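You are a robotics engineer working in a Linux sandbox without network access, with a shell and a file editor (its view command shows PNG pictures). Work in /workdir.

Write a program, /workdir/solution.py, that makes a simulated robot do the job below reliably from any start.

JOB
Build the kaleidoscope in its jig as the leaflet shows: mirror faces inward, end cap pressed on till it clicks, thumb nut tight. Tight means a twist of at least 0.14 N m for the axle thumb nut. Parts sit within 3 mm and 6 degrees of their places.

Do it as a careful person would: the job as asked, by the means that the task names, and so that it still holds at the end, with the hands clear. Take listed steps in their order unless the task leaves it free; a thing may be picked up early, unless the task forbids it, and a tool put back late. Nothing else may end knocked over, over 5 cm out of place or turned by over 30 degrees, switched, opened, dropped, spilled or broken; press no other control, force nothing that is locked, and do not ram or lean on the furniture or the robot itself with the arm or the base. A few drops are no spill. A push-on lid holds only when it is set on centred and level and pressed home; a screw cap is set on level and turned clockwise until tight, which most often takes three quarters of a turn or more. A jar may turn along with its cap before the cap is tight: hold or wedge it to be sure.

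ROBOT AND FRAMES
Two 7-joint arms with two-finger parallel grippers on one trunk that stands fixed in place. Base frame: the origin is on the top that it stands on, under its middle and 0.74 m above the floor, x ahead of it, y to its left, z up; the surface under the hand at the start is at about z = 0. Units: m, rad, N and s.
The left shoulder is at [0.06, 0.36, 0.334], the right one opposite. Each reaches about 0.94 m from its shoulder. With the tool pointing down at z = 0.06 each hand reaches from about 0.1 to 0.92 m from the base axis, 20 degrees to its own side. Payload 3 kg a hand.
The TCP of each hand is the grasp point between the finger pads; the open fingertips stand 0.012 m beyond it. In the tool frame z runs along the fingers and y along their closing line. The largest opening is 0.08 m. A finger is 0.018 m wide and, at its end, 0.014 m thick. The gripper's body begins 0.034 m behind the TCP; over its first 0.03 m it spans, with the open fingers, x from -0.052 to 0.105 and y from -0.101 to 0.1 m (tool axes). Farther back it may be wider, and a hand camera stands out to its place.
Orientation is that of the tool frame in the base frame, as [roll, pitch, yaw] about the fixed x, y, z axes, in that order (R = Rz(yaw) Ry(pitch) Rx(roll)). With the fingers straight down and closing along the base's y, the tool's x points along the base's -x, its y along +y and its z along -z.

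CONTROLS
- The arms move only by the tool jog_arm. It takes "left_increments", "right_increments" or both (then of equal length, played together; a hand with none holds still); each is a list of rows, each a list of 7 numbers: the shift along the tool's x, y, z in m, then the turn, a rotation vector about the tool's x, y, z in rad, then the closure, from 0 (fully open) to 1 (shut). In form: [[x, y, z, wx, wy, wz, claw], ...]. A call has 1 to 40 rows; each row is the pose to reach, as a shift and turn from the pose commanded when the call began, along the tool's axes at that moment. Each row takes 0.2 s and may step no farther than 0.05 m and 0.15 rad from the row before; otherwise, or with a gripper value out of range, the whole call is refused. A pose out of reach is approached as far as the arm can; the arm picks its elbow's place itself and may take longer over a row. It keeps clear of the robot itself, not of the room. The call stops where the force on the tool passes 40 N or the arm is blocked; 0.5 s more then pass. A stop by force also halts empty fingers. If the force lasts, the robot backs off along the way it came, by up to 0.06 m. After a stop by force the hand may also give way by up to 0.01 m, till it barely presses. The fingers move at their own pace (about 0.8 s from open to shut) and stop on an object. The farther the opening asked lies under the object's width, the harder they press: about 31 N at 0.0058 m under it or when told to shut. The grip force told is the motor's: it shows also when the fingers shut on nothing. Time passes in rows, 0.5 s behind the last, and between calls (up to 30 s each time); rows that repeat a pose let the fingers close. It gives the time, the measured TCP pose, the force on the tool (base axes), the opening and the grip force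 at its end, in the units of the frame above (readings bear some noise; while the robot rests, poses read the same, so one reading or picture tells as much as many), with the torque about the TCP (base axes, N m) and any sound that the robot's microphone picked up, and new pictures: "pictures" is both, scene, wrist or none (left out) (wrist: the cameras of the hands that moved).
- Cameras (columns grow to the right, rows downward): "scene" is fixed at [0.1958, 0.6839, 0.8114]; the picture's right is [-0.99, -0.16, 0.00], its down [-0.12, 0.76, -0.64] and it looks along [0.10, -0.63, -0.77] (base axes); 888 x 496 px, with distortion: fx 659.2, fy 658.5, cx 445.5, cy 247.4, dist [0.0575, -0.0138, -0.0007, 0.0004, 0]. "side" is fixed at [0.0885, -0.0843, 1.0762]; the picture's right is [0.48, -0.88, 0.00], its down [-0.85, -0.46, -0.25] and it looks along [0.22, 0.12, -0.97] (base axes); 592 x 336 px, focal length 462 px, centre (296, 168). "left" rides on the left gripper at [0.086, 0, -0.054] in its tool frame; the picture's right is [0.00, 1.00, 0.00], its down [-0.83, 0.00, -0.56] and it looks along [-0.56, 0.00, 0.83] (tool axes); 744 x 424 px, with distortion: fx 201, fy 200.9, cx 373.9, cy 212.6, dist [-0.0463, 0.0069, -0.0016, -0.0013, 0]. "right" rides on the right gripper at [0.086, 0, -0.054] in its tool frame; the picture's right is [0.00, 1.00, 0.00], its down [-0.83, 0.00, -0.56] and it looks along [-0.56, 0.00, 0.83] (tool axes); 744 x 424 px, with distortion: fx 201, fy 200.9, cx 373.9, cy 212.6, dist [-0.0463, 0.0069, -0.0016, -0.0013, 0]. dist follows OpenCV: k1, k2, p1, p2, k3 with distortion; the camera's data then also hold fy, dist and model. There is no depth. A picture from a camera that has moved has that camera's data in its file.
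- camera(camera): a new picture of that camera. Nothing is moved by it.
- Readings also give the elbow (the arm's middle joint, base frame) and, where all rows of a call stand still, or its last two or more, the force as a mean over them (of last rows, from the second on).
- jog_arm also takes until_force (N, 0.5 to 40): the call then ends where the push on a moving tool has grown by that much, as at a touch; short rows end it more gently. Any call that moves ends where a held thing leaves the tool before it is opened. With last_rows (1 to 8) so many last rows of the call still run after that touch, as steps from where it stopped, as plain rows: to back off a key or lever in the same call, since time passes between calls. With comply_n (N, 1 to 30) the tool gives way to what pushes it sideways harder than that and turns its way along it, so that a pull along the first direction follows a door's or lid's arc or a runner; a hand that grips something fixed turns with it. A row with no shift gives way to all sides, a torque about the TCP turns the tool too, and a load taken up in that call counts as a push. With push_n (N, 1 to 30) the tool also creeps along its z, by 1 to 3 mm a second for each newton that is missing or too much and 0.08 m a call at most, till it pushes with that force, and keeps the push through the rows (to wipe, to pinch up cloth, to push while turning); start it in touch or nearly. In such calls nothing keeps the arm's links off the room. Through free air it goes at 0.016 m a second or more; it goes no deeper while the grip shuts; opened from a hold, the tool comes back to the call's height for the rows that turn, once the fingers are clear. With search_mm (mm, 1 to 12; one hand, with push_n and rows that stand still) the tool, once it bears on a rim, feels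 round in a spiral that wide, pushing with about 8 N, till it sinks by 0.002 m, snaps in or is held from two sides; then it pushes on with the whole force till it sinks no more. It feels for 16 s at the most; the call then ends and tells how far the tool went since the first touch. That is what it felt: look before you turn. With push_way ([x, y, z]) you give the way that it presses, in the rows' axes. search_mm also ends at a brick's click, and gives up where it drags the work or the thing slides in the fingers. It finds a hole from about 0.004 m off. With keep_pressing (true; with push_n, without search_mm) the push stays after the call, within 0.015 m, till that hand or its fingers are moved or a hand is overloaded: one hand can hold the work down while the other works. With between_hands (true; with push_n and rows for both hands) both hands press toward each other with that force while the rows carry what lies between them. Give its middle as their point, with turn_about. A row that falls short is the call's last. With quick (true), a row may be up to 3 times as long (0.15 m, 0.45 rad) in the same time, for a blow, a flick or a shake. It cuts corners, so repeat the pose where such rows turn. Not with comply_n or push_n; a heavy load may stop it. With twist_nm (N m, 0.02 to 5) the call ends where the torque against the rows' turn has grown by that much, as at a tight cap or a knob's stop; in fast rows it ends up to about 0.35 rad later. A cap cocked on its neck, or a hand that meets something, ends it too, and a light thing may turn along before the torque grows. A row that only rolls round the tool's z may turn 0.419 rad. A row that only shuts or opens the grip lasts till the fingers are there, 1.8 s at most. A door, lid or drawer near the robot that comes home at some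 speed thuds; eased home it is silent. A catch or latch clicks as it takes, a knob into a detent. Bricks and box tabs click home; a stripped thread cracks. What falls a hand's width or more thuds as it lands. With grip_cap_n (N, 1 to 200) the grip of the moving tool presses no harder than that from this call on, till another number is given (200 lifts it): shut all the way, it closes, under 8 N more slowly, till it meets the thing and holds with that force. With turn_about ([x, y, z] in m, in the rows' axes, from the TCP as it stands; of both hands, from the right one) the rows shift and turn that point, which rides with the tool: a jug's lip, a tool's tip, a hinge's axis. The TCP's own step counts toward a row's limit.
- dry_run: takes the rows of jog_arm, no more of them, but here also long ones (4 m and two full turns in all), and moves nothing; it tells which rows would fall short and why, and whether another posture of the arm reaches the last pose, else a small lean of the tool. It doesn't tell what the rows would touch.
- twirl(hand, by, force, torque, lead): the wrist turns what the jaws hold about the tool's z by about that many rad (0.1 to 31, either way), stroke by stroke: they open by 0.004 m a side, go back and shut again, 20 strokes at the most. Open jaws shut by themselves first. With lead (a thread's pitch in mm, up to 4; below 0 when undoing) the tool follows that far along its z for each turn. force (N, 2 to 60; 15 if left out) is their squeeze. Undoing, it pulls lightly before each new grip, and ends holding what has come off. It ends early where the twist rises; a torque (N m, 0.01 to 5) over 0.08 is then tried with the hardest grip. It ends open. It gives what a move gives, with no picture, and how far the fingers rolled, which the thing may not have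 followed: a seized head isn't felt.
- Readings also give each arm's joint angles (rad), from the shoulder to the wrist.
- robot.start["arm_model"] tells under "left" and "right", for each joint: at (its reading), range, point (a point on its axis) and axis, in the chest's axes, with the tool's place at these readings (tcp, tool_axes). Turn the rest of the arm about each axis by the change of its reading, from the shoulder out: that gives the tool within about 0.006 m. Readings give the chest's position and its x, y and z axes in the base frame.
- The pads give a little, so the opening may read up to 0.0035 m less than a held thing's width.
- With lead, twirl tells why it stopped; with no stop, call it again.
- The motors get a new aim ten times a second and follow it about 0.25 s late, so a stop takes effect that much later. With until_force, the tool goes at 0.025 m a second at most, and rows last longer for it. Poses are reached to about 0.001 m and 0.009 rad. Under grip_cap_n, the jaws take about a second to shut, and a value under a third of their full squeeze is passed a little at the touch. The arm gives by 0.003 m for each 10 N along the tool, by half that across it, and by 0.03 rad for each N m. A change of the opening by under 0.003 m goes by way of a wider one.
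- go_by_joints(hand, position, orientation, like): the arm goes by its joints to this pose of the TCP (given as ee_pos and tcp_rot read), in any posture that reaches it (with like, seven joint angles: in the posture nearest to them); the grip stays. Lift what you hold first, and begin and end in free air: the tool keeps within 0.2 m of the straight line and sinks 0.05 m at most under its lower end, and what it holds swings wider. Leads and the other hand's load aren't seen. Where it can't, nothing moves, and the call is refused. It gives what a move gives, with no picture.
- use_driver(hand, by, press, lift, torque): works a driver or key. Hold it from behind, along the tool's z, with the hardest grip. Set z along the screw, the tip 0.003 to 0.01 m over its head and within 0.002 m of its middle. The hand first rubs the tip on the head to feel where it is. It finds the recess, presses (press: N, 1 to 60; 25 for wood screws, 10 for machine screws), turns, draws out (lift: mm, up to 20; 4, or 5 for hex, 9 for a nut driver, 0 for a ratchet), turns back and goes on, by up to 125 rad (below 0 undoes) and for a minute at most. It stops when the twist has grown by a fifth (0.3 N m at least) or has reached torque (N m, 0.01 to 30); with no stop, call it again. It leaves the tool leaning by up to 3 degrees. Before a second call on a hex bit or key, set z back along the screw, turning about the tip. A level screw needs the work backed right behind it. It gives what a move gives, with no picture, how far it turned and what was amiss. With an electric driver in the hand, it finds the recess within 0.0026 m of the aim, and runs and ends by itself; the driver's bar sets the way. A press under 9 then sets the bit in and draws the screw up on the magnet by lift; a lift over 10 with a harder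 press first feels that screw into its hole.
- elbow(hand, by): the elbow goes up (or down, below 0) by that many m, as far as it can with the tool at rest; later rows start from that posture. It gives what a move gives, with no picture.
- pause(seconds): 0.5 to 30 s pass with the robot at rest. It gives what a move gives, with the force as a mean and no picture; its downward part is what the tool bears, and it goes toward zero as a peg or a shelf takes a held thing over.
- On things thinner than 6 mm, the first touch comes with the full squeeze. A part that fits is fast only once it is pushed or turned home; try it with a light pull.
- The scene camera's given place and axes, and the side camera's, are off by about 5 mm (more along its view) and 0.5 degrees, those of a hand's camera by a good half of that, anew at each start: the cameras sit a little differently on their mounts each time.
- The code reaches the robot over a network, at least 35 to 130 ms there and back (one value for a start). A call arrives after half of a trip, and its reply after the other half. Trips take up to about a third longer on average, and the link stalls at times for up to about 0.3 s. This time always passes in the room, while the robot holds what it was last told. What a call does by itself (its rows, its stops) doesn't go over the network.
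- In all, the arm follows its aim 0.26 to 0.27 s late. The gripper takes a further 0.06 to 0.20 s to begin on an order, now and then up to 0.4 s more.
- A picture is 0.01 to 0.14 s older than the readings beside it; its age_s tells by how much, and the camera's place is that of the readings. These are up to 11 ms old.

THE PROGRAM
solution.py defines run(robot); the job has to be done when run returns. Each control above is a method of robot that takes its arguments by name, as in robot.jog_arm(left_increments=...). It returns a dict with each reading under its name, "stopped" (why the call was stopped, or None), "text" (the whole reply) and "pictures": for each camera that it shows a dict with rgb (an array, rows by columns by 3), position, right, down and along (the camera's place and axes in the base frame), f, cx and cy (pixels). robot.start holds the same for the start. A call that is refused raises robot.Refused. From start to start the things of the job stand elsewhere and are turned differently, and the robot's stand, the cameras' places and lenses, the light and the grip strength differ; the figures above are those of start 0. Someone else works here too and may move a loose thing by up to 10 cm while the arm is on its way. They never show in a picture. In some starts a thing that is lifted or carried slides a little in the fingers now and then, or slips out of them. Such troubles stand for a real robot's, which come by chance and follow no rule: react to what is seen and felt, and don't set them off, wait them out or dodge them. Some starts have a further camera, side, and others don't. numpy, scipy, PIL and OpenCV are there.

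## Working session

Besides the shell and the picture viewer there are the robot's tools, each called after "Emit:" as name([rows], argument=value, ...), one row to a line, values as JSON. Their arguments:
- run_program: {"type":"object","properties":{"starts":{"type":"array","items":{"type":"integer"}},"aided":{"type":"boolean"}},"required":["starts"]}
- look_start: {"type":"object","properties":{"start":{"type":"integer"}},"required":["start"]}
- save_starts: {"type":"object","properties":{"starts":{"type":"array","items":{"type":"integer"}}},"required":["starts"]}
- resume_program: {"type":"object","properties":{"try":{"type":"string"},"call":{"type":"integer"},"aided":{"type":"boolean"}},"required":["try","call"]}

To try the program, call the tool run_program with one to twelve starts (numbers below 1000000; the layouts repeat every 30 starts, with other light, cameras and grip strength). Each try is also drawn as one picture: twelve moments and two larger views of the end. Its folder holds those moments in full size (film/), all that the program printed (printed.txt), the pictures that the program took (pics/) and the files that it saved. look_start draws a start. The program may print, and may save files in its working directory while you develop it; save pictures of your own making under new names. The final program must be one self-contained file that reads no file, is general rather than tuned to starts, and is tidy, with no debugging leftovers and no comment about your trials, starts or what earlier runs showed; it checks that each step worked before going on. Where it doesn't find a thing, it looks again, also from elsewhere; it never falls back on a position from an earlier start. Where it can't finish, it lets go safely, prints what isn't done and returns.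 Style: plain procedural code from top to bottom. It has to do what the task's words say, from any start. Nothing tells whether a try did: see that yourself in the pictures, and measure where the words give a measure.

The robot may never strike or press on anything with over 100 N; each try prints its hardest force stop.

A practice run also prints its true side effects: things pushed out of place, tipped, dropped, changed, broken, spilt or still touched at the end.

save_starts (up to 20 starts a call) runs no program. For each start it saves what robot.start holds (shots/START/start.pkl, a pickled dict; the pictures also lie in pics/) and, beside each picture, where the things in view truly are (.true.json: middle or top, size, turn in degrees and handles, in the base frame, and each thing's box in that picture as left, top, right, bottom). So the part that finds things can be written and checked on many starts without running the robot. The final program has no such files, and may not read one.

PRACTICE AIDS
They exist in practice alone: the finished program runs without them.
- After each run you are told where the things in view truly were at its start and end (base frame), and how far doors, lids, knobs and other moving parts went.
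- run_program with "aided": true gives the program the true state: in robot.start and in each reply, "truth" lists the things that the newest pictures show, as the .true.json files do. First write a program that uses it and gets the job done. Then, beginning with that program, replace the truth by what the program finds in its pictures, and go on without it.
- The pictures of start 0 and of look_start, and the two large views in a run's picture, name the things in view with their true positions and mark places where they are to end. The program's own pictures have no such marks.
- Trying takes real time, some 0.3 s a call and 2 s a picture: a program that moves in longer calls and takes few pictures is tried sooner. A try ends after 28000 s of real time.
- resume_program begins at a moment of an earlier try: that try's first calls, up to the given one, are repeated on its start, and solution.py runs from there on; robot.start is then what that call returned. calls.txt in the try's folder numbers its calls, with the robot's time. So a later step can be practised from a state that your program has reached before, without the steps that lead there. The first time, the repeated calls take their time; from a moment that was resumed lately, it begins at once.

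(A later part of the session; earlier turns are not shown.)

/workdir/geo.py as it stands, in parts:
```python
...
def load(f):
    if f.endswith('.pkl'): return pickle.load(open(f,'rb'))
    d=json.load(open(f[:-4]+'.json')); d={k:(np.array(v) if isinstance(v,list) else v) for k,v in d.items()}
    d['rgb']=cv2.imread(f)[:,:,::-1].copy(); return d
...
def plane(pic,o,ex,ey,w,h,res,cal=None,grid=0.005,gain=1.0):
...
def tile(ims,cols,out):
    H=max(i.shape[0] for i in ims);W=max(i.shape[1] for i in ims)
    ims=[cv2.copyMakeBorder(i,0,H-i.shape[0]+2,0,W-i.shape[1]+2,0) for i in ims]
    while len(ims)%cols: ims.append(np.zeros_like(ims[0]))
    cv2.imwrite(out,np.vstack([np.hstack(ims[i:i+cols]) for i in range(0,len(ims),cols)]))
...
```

Emit:
resume_program(try="018_start0", call=281, aided=true)

```text
start 0: the program ran to its end; ended at 482 s after 36 calls; force stops 0; side effects: ks spacer is still touched; picture: runs/019_start0/film.png
truly, at the start (base frame, m): mirror strip middle [0.299, 0.2, 0.077], turned -90.0 degrees; mirror strip middle [0.299, 0.265, 0.077], turned -90.0 degrees; mirror strip middle [0.299, 0.33, 0.077], turned -90.0 degrees; red colour wheel middle [0.404, -0.181, 0.019], turned -122.0 degrees; green colour wheel middle [0.243, -0.295, 0.018], turned 57.0 degrees; black spacer middle [0.408, 0.086, 0.017], turned 41.0 degrees; brass end cap middle [0.352, 0.173, 0.024], turned -109.0 degrees; axle thumb nut middle [0.245, 0.033, 0.019], turned 123.0 degrees; kaleidoscope leaflet middle [0.622, 0.023, 0.133], turned -88.0 degrees; kaleidoscope barrel middle [0.317, 0.07, 0.106], turned -90.0 degrees; kaleidoscope work board middle [0.32, 0.07, 0.021], turned -90.0 degrees
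truly, at the end (base frame, m): mirror strip middle [0.333, 0.071, 0.076], turned -90.0 degrees; red colour wheel middle [0.344, 0.07, 0.194], turned -119.0 degrees; green colour wheel middle [0.243, -0.295, 0.018], turned 57.0 degrees; black spacer middle [0.436, 0.085, 0.25], turned 33.0 degrees; brass end cap middle [0.325, 0.064, 0.134], turned 31.0 degrees; axle thumb nut middle [0.245, 0.033, 0.019], turned 123.0 degrees; kaleidoscope barrel middle [0.318, 0.071, 0.106], turned -90.0 degrees; kaleidoscope leaflet middle [0.622, 0.023, 0.133], turned -88.0 degrees; kaleidoscope work board middle [0.32, 0.07, 0.021], turned -90.0 degrees; label middle [0.249, 0.8, 0.075], turned -90.0 degrees; label feeder middle [0.286, 0.8, 0.038], turned -90.0 degrees
3 224.6] e [ 0.1 -0.3  0.5] [0. 0. 0.] F [0.3, 0.1, -0.67] M [0.02, 0.0, -0.01] w 0.0146 31.1  
go r [343.8  71.  223.4] e [ 0.1 -0.2  0.3] [4. 0. 1.] F [-0.29, 0.04, -0.57] M [0.04, 0.01, -0.02] w 0.0146 30.5  
  down r [344.2  71.5 206.6] e [ 0.5  0.3 43.5] [4. 0. 1.] F [-0.2, -0.2, 1.4] M [0.01, 0.01, -0.01] w 0.0146 31.2 stopped in row 6 (right hand): the force on the tool changed by as much as was asked; the commanded pose now l 
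   truth red colour wheel [0.344, 0.07, 0.195] -119.0 0 [0.187, 0.202]
go r [344.2  71.5 206.5] e [ 0.   0.  -0.1] [0. 0. 0.] F [-0.03, 0.04, -0.07] M [0.01, 0.02, -0.01] w 0.0296 0.0  
   truth red colour wheel [0.344, 0.07, 0.195] -119.0 1 [0.187, 0.202]
go r [344.3  70.3 286.9] e [ 0.1 -1.2  0.3] [0. 0. 0.] F [0.15, -0.25, -0.16] M [-0.03, 0.0, 0.0] w 0.0296 0.0  
   truth red colour wheel [0.344, 0.07, 0.195] -119.0 1 [0.187, 0.202]
   truth black spacer [0.408, 0.086, 0.017] 41.0 0 [0.012, 0.022]
go r [407.7  85.5 269.5] e [-0.3 -0.5 -0.5] [-5. -1. -2.] F [0.23, 0.08, -0.13] M [-0.01, 0.02, -0.01] w 0.0296 0.0  
go r [427.7  85.5 270.5] e [-0.3 -0.5  0.5] [-1. -4. -2.] F [-0.12, 0.01, 0.07] M [-0.01, 0.0, 0.02] w 0.0296 0.1  
   truth black spacer [0.408, 0.086, 0.017] 41.0 0 [0.012, 0.022]
go r [426.1  85.5 160.3] e [-1.9 -0.5  0.3] [-1. -4. -2.] F [0.23, 0.0, -0.18] M [0.0, -0.03, -0.01] w 0.0296 0.0  
   truth black spacer [0.408, 0.086, 0.017] 41.0 0 [0.012, 0.022]
[0.443, 0.45, 0.433, 1.936, -0.044, 1.007, -2.499] [0.2279, -0.2409, 0.5867]
go r [417.8  84.8  80.1] e [-0.2 -1.2  0.1] [-1. -4. -2.] F [-0.16, 0.06, -0.1] M [-0.02, -0.01, -0.01] w 0.0296 0.0  
   truth black spacer [0.408, 0.086, 0.017] 41.0 0 [0.012, 0.022]
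go r [409.8  85.2  27.2] e [-0.5 -1.4  0.5] [-1. -4. -2.] F [-0.22, -0.3, 0.12] M [-0.03, 0.02, 0.03] w 0.0296 0.0  
   truth black spacer [0.408, 0.086, 0.017] 41.0 0 [0.012, 0.022]
[0.518, 0.691, 0.356, 1.957, -0.126, 0.75, -2.459] [0.2731, -0.2069, 0.5282]
go r [409.8  85.2  27.3] e [-0.5 -1.4  0.6] [-1. -4. -2.] F [0.01, -0.18, 0.05] M [-0.04, -0.02, 0.07] w 0.0124 31.2  
   truth black spacer [0.409, 0.085, 0.017] 33.0 0 [0.012, 0.022]
go r [437.5  84.8  80. ] e [-0.5 -1.2  0. ] [-1. -4. -2.] F [-0.08, -0.09, 0.15] M [0.02, 0.02, 0.01] w 0.0124 31.1  
   truth black spacer [0.436, 0.084, 0.07] 33.0 0 [0.065, 0.075]
go r [437.6  85.5 260.5] e [-0.4 -0.5  0.5] [-1. -4. -2.] F [0.05, -0.15, 0.13] M [-0.01, 0.0, 0.02] w 0.0124 31.4  
   truth black spacer [0.436, 0.085, 0.25] 33.0 0 [0.245, 0.255]
```

```bash
cd /workdir && grep -v -e dith -e ' fine' runs/019_start0/printed.txt | cut -c1-360; python - <<'E'
from geo import *
import glob
ims=[]
for f in sorted(glob.glob('runs/019_start0/p0*.pkl'))[2:]:
    p=load(f)
    im=p['rgb'][0:380,212:532,::-1].copy()
    ims.append(cv2.resize(im,None,fx=1.3,fy=1.3,interpolation=cv2.INTER_CUBIC))
tile(ims,4,'v/a.png')
E
```

```text
go r [346.9  71.9 223.6] e [1.2 0.7 0.5] [-5.  4.  7.] F [0.13, 0.19, -1.0] M [-0.02, 0.03, 0.0] w 0.015 31.0  
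  down r [345.4  70.7 219.8] e [0.7 0.1 9.1] [-5.  4.  6.] F [-0.3, 0.3, -0.1] M [-0.01, 0.0, -0.02] w 0.015 30.9 stopped in row 4 (right hand): the force on the tool changed by as much as was asked; the commanded pose now l 
still r [344.6  72.2 206.7] e [ -0.8   1.5 -13.1] [0. 0. 1.] F [0.01, -0.39, 2.37] M [-0.03, -0.02, -0.01] w 0.0146 30.5 stopped in row 3 (right hand): it sank and bears again, or is held from two sides; the commanded pose is now t {'the right tool went since the first touch': [-0.0002, 0.0017, -0.0131]}
stopped in row 3 (right hand): it sank and bears again, or is held from two sides; the commanded pose is now the measured one 425.2
   truth red colour wheel [0.345, 0.071, 0.194] -120.0 0 [0.187, 0.202]
   truth kaleidoscope barrel [0.318, 0.071, 0.106] -90.0 0 [0.012, 0.201]
  up r [345.3  72.  224.1] e [ 0.7 -0.2  0. ] [0. 0. 0.] F [-0.34, -0.15, -0.79] M [-0.03, 0.0, -0.02] w 0.0146 31.4  
go r [342.8  73.8 222.1] e [ 0.6  0.1 -1. ] [4. 0. 1.] F [0.07, -0.11, -0.72] M [0.0, -0.02, -0.03] w 0.0146 31.0  
  down r [341.8  73.  219.7] e [ 0.1 -0.6  7.8] [4. 0. 1.] F [0.8, 0.5, 0.3] M [0.0, 0.0, 0.04] w 0.0146 31.1 stopped in row 4 (right hand): the force on the tool changed by as much as was asked; the commanded pose now l 
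still r [344.8  72.6 206.4] e [  3.   -0.4 -13.3] [0. 0. 0.] F [-0.16, -0.3, 2.33] M [0.03, 0.0, -0.02] w 0.0146 30.9 stopped in row 3 (right hand): it sank and bears again, or is held from two sides; the commanded pose is now t {'the right tool went since the first touch': [0.0029, -0.0008, -0.013]}
stopped in row 3 (right hand): it sank and bears again, or is held from two sides; the commanded pose is now the measured one 439.0
   truth red colour wheel [0.345, 0.071, 0.194] -120.0 0 [0.187, 0.202]
   truth kaleidoscope barrel [0.318, 0.071, 0.106] -90.0 0 [0.012, 0.201]
  up r [344.9  72.3 224.6] e [ 0.1 -0.3  0.5] [0. 0. 0.] F [0.3, 0.1, -0.67] M [0.02, 0.0, -0.01] w 0.0146 31.1  
go r [343.8  71.  223.4] e [ 0.1 -0.2  0.3] [4. 0. 1.] F [-0.29, 0.04, -0.57] M [0.04, 0.01, -0.02] w 0.0146 30.5  
  down r [344.2  71.5 206.6] e [ 0.5  0.3 43.5] [4. 0. 1.] F [-0.2, -0.2, 1.4] M [0.01, 0.01, -0.01] w 0.0146 31.2 stopped in row 6 (right hand): the force on the tool changed by as much as was asked; the commanded pose now l 
   truth red colour wheel [0.344, 0.07, 0.195] -119.0 0 [0.187, 0.202]
go r [344.2  71.5 206.5] e [ 0.   0.  -0.1] [0. 0. 0.] F [-0.03, 0.04, -0.07] M [0.01, 0.02, -0.01] w 0.0296 0.0  
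   truth red colour wheel [0.344, 0.07, 0.195] -119.0 1 [0.187, 0.202]
go r [344.3  70.3 286.9] e [ 0.1 -1.2  0.3] [0. 0. 0.] F [0.15, -0.25, -0.16] M [-0.03, 0.0, 0.0] w 0.0296 0.0  
   truth red colour wheel [0.344, 0.07, 0.195] -119.0 1 [0.187, 0.202]
   truth black spacer [0.408, 0.086, 0.017] 41.0 0 [0.012, 0.022]
go r [407.7  85.5 269.5] e [-0.3 -0.5 -0.5] [-5. -1. -2.] F [0.23, 0.08, -0.13] M [-0.01, 0.02, -0.01] w 0.0296 0.0  
go r [427.7  85.5 270.5] e [-0.3 -0.5  0.5] [-1. -4. -2.] F [-0.12, 0.01, 0.07] M [-0.01, 0.0, 0.02] w 0.0296 0.1  
   truth black spacer [0.408, 0.086, 0.017] 41.0 0 [0.012, 0.022]
go r [426.1  85.5 160.3] e [-1.9 -0.5  0.3] [-1. -4. -2.] F [0.23, 0.0, -0.18] M [0.0, -0.03, -0.01] w 0.0296 0.0  
   truth black spacer [0.408, 0.086, 0.017] 41.0 0 [0.012, 0.022]
[0.443, 0.45, 0.433, 1.936, -0.044, 1.007, -2.499] [0.2279, -0.2409, 0.5867]
go r [417.8  84.8  80.1] e [-0.2 -1.2  0.1] [-1. -4. -2.] F [-0.16, 0.06, -0.1] M [-0.02, -0.01, -0.01] w 0.0296 0.0  
   truth black spacer [0.408, 0.086, 0.017] 41.0 0 [0.012, 0.022]
go r [409.8  85.2  27.2] e [-0.5 -1.4  0.5] [-1. -4. -2.] F [-0.22, -0.3, 0.12] M [-0.03, 0.02, 0.03] w 0.0296 0.0  
   truth black spacer [0.408, 0.086, 0.017] 41.0 0 [0.012, 0.022]
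[0.518, 0.691, 0.356, 1.957, -0.126, 0.75, -2.459] [0.2731, -0.2069, 0.5282]
go r [409.8  85.2  27.3] e [-0.5 -1.4  0.6] [-1. -4. -2.] F [0.01, -0.18, 0.05] M [-0.04, -0.02, 0.07] w 0.0124 31.2  
   truth black spacer [0.409, 0.085, 0.017] 33.0 0 [0.012, 0.022]
go r [437.5  84.8  80. ] e [-0.5 -1.2  0. ] [-1. -4. -2.] F [-0.08, -0.09, 0.15] M [0.02, 0.02, 0.01] w 0.0124 31.1  
   truth black spacer [0.436, 0.084, 0.07] 33.0 0 [0.065, 0.075]
go r [437.6  85.5 260.5] e [-0.4 -0.5  0.5] [-1. -4. -2.] F [0.05, -0.15, 0.13] M [-0.01, 0.0, 0.02] w 0.0124 31.4  
   truth black spacer [0.436, 0.085, 0.25] 33.0 0 [0.245, 0.255]
```

View /workdir/v/a.png

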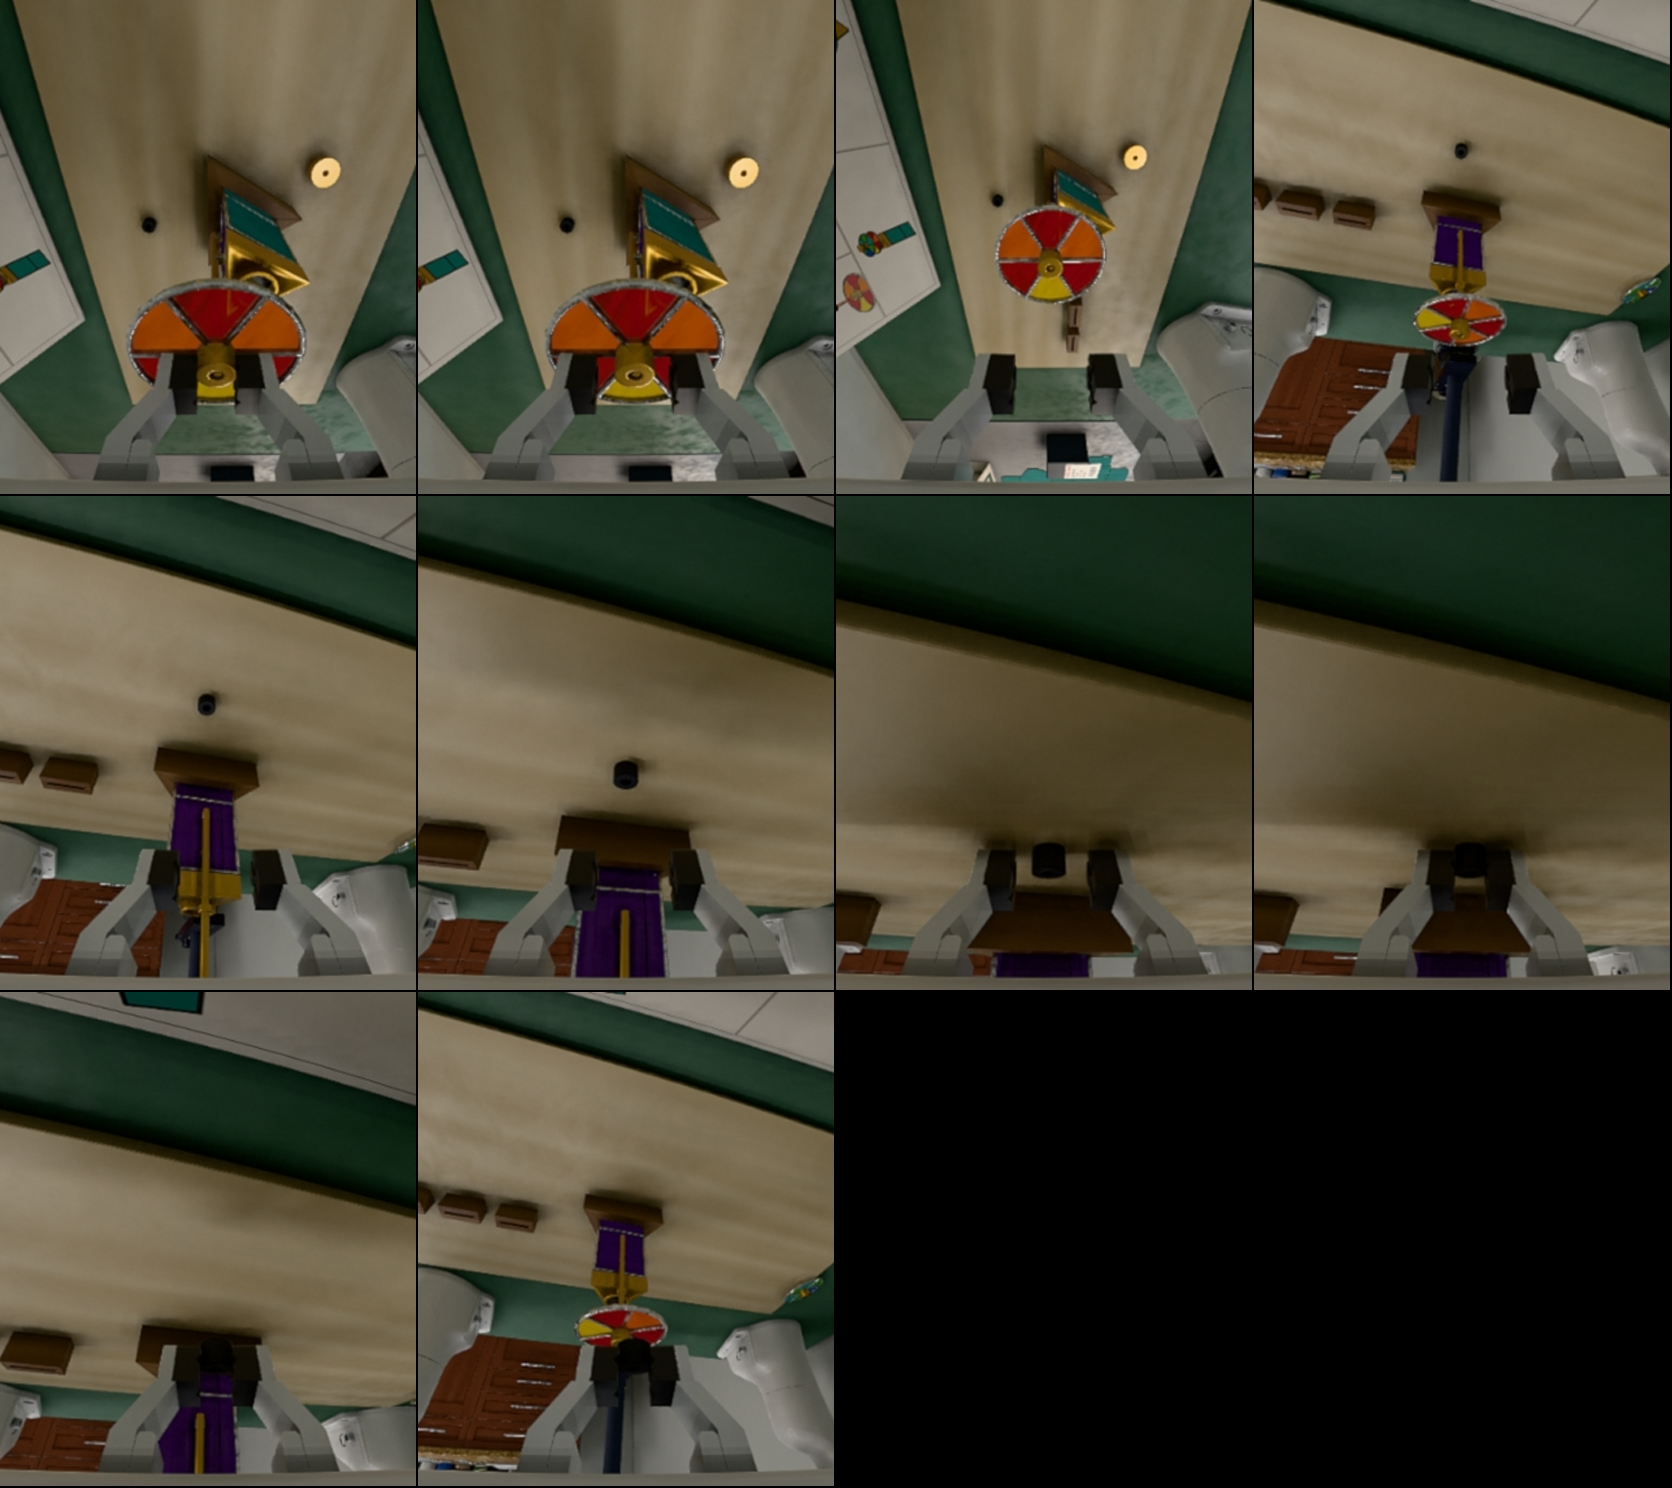

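```bash
cd /workdir && python - <<'E'
from geo import *
cal=np.load('cal0R.npy')
ims=[]
for i in (9,10,11,12,13,14):
    p=load('runs/008_start0/p%03d.pkl'%i)
    c=np.array(p['position']); v=np.array([.343,.0706,0])-c; v[2]=0; v/=np.linalg.norm(v); s=np.array([v[1],-v[0],0])
    print(i,c)
    ims.append(plane(p,[.343,.0706,.175],s,[0,0,1],.02,.07,.00007,cal,gain=1.5))
tile(ims,6,'v/a.png')
E
```

```text
9 [0.306  0.0716 0.1714]
10 [0.3054 0.0517 0.1707]
11 [0.3156 0.0306 0.1704]
12 [0.3149 0.0307 0.2997]
13 [ 0.3431 -0.0287  0.2119]
14 [ 0.3428 -0.0285  0.1778]
```

View /workdir/v/a.png

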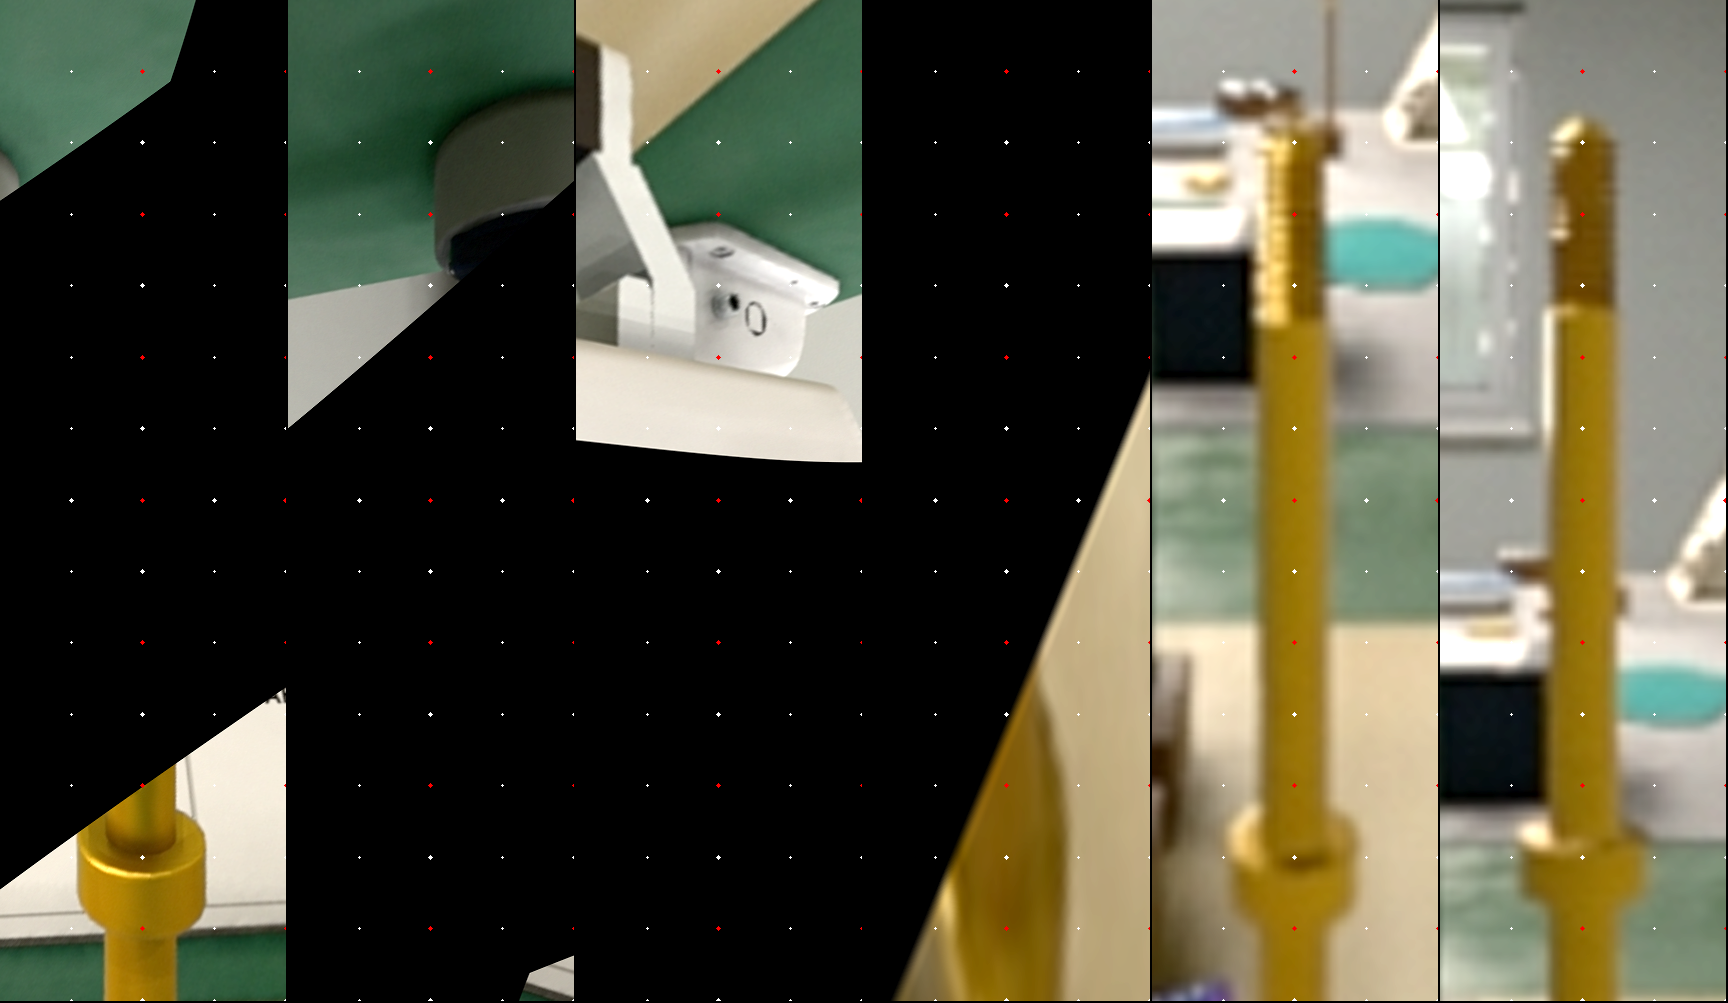

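```bash
cd /workdir; ls; cat dl.py; echo ------; cat solution.py; echo -----; cat geo.py; ls runs; tail -5 runs/019_start0/calls.txt
```

```text
__pycache__
ba0.py
cal0R.npy
devlib.py
dl.py
geo.py
lst.py
lst2.py
mont.py
pics
runs
shots
solution.py
start0
t1.py
v
import numpy as np, cv2, pickle
from scipy.spatial.transform import Rotation as Rot
DOWN=np.diag([-1.,1.,-1.])
S={}
def Rz(a): return Rot.from_euler('z',a,degrees=True).as_matrix()
def Ry(a): return Rot.from_euler('y',a,degrees=True).as_matrix()
def Rx(a): return Rot.from_euler('x',a,degrees=True).as_matrix()
def V(*a): return np.array(a,float)
def init(robot,claw=None):
    S['r']=robot; S['last']=dict(robot.start); S['claw']={'left':0,'right':0}; S['n']=0
    if claw: S['claw'].update(claw)
    S['aim']={h:pose(h) for h in('left','right')}
def pose(h):
    d=S['last']; return np.array(d[h+'_ee_pos']),Rot.from_euler('xyz',d[h+'_tcp_rot']).as_matrix()
def note(d):
    S['last']={**S['last'],**d}; return d
def extra(r):
    keys=[k for k in r if not k.startswith(('left_','right_','chest')) and k not in('stopped','text','t','truth','pictures') and 'joints allow' not in k and not k.startswith('stopped')]
    return {k:r[k] for k in keys}
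def rep(tag,h,r):
    p,R=S['aim'][h]; p1,R1=pose(h)
    print(tag,h[0],np.round(p1*1000,1),'e',np.round((p1-p)*1000,1),np.round(Rot.from_matrix(R1@R.T).as_rotvec()*1000),'F',r.get(h+'_mean force',r[h+'_ft_force']),'M',r[h+'_moment'],'w',r[h+'_grip_width'],r[h+'_finger_force'],(r['stopped'] or '')[:110], extra(r) or '')
def go(h,p=None,R=None,claw=None,step=0.04,turn=0.14,hold=2,tag='go',**kw):
    p0,R0=S['aim'][h]
    if R is None: R=R0
    if p is None: p=p0
    if claw is not None: S['claw'][h]=claw
    d=R0.T@(np.array(p)-p0); w=Rot.from_matrix(R0.T@R).as_rotvec()
    n=int(max(1,np.ceil(np.linalg.norm(d)/step),np.ceil(np.linalg.norm(w)/turn)))
    n=min(n,40-hold)
    rows=[[*map(float,d*k/n),*map(float,w*k/n),float(S['claw'][h])] for k in range(1,n+1)]
    rows+= [rows[-1]]*hold
    r=note(S['r'].jog_arm(**{h+'_increments':rows},**kw))
    S['aim'][h]=(np.array(p,float),R)
    rep(tag,h,r)
    p1,R1=pose(h)
    if r['stopped'] or np.linalg.norm(p1-p)>0.008 or 'push_n' in kw or 'comply_n' in kw: S['aim'][h]=(p1,R1)
    return r
def fine(h,p,R,tol=0.00035,tries=6,**kw):
    p=np.array(p); go(h,p,R,**kw)
    for i in range(tries):
        p1,R1=pose(h); e=p1-p
        if np.abs(e[:2]).max()<tol: return
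        a=S['aim'][h][0]
        go(h,a-e*0.8+V(0,0,0.003),R,hold=0,tag=' dith'); go(h,a-e*0.8,R,tag=' fine')
def snap(cam,name=None):
    r=S['r'].camera(camera=cam)
    pic=r['pictures'][cam]; note(r)
    S['n']+=1
    pic=dict(pic); pic['reply']={k:v for k,v in S['last'].items() if k not in('pictures','arm_model')}; pic['truth']=r.get('truth')
    pickle.dump(pic,open(f"{name or 'p%03d'%S['n']}.pkl",'wb'))
    return pic
def truth(word):
    for t in S['last'].get('truth') or []:
        if word in t['name']: print('   truth',t['name'],t['centre'],t['yaw'],t['tilt'],t['foot_top_z'])
def claw_for(w): return 1-w/0.08
CAMP=np.array([0.086,0,-0.054]); CAMA=np.array([-0.5622,0,0.827])
def camat(h,c,R,**kw):
    go(h,np.array(c)-R@CAMP,R,**kw); return snap(h)
------
import sys
sys.path.insert(0,'/workdir')
from dl import *
def still(h,n,**kw):
    r=note(S['r'].jog_arm(**{h+'_increments':[[0,0,0,0,0,0,float(S['claw'][h])]]*n},**kw)); rep('still',h,r); print(r['stopped'],r['t']); S['aim'][h]=pose(h); return r
def run(robot):
    init(robot,claw={'right':1}); h='right'
    A=V(.3437,.0712,0); z0=.0191
    R=Rz(90)@DOWN
    for dx,dy in ((2,0),(-1.5,2.5)):
        fine(h,A+V(dx/1000,dy/1000,.204+z0),R,tries=1)
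        go(h,S['aim'][h][0]+V(0,0,-.012),step=.002,until_force=3,tag='  down')
        still(h,3,push_n=4,search_mm=4)
        snap(h); truth('red'); truth('barrel')
        go(h,S['aim'][h][0]*V(1,1,0)+V(0,0,z0+.205),step=.005,tag='  up')
    fine(h,A+V(0,0,.204+z0),R,tries=3)
    go(h,S['aim'][h][0]+V(0,0,-.06),step=.004,until_force=4,tag='  down'); snap(h); truth('red')
    go(h,claw=claw_for(.03),hold=4); snap(h); truth('red')
    go(h,S['aim'][h][0]+V(0,0,.08),step=.02); snap(h); truth('red'); truth('spacer')
    c=V(.408,.086,0)
    R=Rz(194)@Ry(-15)@DOWN
    go(h,c+V(0,0,.27),Rz(140)@DOWN)
    go(h,c+V(0.02,0,.27),R); snap(h); truth('spacer')
    go(h,c+V(0.02,0,.16),R,until_force=4,step=.01); snap(h); truth('spacer')
    print(S['last']['right_joint angles'],S['last']['right_elbow'])
    go(h,c+V(0.01,0,.08),R,until_force=4,step=.01); snap(h); truth('spacer')
    go(h,c+V(0,0,.018)-R[:,2]*.009,R,until_force=3,step=.004); snap(h); truth('spacer')
    print(S['last']['right_joint angles'],S['last']['right_elbow'])
    go(h,claw=1,hold=5); snap(h); truth('spacer')
    go(h,c+V(0.03,0,.08),R,step=.01,until_force=4); snap(h); truth('spacer')
    go(h,c+V(0.03,0,.26),R,step=.01,until_force=4); snap(h); truth('spacer')
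-----
import numpy as np, cv2, pickle, json, glob
from scipy.spatial.transform import Rotation as Rot
from scipy.optimize import least_squares
def load(f):
    if f.endswith('.pkl'): return pickle.load(open(f,'rb'))
    d=json.load(open(f[:-4]+'.json')); d={k:(np.array(v) if isinstance(v,list) else v) for k,v in d.items()}
    d['rgb']=cv2.imread(f)[:,:,::-1].copy(); return d
def frame(pic,cal=None):
    R=np.array([pic['right'],pic['down'],pic['along']]).T
    u,_,vt=np.linalg.svd(R); R=u@vt; p=np.array(pic['position'],float)
    if cal is not None:
        p=p+R@cal[:3]; R=R@Rot.from_rotvec(cal[3:6]).as_matrix()
    return p,R
def proj(pic,P,cal=None):
    p,R=frame(pic,cal); q=(np.asarray(P,float)-p)@R
    x=q[...,0]/q[...,2]; y=q[...,1]/q[...,2]
    k1,k2,p1,p2,k3=pic.get('dist',np.zeros(5))
    r=x*x+y*y; k=1+r*(k1+r*(k2+r*k3))
    xd=x*k+2*p1*x*y+p2*(r+2*x*x); yd=y*k+p1*(r+2*y*y)+2*p2*x*y
    return np.stack([pic['f']*xd+pic['cx'],pic.get('fy',pic['f'])*yd+pic['cy']],-1)
def ray(pic,uv,cal=None):
    p,R=frame(pic,cal)
    K=np.array([[pic['f'],0,pic['cx']],[0,pic.get('fy',pic['f']),pic['cy']],[0,0,1]])
    n=cv2.undistortPointsIter(np.array(uv,float).reshape(-1,1,2),K,np.array(pic.get('dist',np.zeros(5)),float),None,None,(3,50,1e-9)).reshape(-1,2)
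    d=np.c_[n,np.ones(len(n))]@R.T
    return p,d/np.linalg.norm(d,axis=1,keepdims=True)
def plane(pic,o,ex,ey,w,h,res,cal=None,grid=0.005,gain=1.0):
    a=np.arange(-w/2,w/2,res)+res/2; b=np.arange(-h/2,h/2,res)+res/2
    A,B=np.meshgrid(a,b); P=np.array(o)+A[...,None]*np.array(ex)-B[...,None]*np.array(ey)
    uv=proj(pic,P,cal).astype(np.float32)
    im=cv2.remap(pic['rgb'][:,:,::-1].copy(),uv[...,0],uv[...,1],cv2.INTER_CUBIC)
    im=np.clip(255*(im/255.*gain)**0.85,0,255).astype(np.uint8)
    if grid:
        for i in range(-40,41):
            for j in range(-40,41):
                x=(i*grid+w/2)/res-.5;y=(j*grid+h/2)/res-.5
                if 0<=x<im.shape[1] and 0<=y<im.shape[0]: cv2.circle(im,(int(round(x)),int(round(y))),2 if (i==0 or j==0) else 1,(255,255,255) if (i%2 or j%2) else (0,0,255),-1)
    return im
def tile(ims,cols,out):
    H=max(i.shape[0] for i in ims);W=max(i.shape[1] for i in ims)
    ims=[cv2.copyMakeBorder(i,0,H-i.shape[0]+2,0,W-i.shape[1]+2,0) for i in ims]
    while len(ims)%cols: ims.append(np.zeros_like(ims[0]))
    cv2.imwrite(out,np.vstack([np.hstack(ims[i:i+cols]) for i in range(0,len(ims),cols)]))
def prep(pic):
    if 'lin' not in pic: pic['lin']=pic['rgb'].astype(np.float32)
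    return pic['lin']
def find_edges(pic,P,T,reach,cal=None,W=None):
    """returns uv, normal, strength; W: optional colour weights (signed along +normal)"""
    im=prep(pic)
    a=proj(pic,P,cal); t=proj(pic,P+1e-4*T,cal)-a; t/=np.linalg.norm(t,axis=1,keepdims=True)+1e-12
    n=np.c_[t[:,1],-t[:,0]]
    s=np.arange(-reach-1,reach+1.01,0.25)
    acc=0
    for k in (-1,0,1):
        q=(a[:,None]+s[None,:,None]*n[:,None]+k*t[:,None]).astype(np.float32)
        acc=acc+cv2.remap(im,q[...,0],q[...,1],cv2.INTER_CUBIC,borderMode=cv2.BORDER_REPLICATE)/3
    g=(acc[:,6:]-acc[:,:-6])/1.5; s=s[3:-3]
    sc=np.linalg.norm(g,axis=2) if W is None else g@np.array(W)
    i=np.clip(sc.argmax(1),1,len(s)-2); r=np.arange(len(i))
    y0,y1,y2=sc[r,i-1],sc[r,i],sc[r,i+1]
    off=s[i]+0.25*np.clip(0.5*(y0-y2)/np.minimum(y0-2*y1+y2,-1e-6),-1,1)
    p,R=frame(pic,cal); z=(P-p)@R
    ok=(y1>=y0)&(y1>=y2)&(a[:,0]>4)&(a[:,0]<739)&(a[:,1]>4)&(a[:,1]<345)&(z[:,2]>0.3*np.hypot(z[:,0],z[:,1]))
    return a+off[:,None]*n,n,y1*ok
def seg(a,b,n,m=0.08):
    a=np.array(a,float);b=np.array(b,float); u=np.linspace(m,1-m,n)[:,None]
    return a+(b-a)*u,np.tile((b-a)/np.linalg.norm(b-a),(n,1))
def draw(pic,Ps,cal=None,sc=3,crop=None,pts=None):
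    im=cv2.resize(pic['rgb'][:,:,::-1],None,fx=sc,fy=sc,interpolation=cv2.INTER_CUBIC)
    im=np.clip(255*(im/255.*1.3)**0.85,0,255).astype(np.uint8)
    for u in proj(pic,Ps,cal):
        if np.all(np.abs(u)<2000): cv2.circle(im,tuple(np.round((u+.5)*sc-.5).astype(int)),1,(0,0,255),-1)
    if pts is not None:
        for u in pts: cv2.circle(im,tuple(np.round((u+.5)*sc-.5).astype(int)),1,(0,255,0),-1)
    if crop is not None:
        c=proj(pic,np.array(crop[0]),cal); r=crop[1]
        im=cv2.getRectSubPix(im,(int(2*r*sc),int(2*r*sc)),(float(int(c[0]*sc)),float(int(c[1]*sc))))
    return im
003_start8
004_start0
005_start0
006_start0
007_start0
008_start0
009_start0
010_start0
011_start0
012_start0
013_start0
014_start0
015_start0
016_start0
017_start0
018_start0
019_start0
313 469.9 s camera
314 473.4 s jog_arm
315 473.5 s camera
316 481.8 s jog_arm
317 481.9 s camera
```

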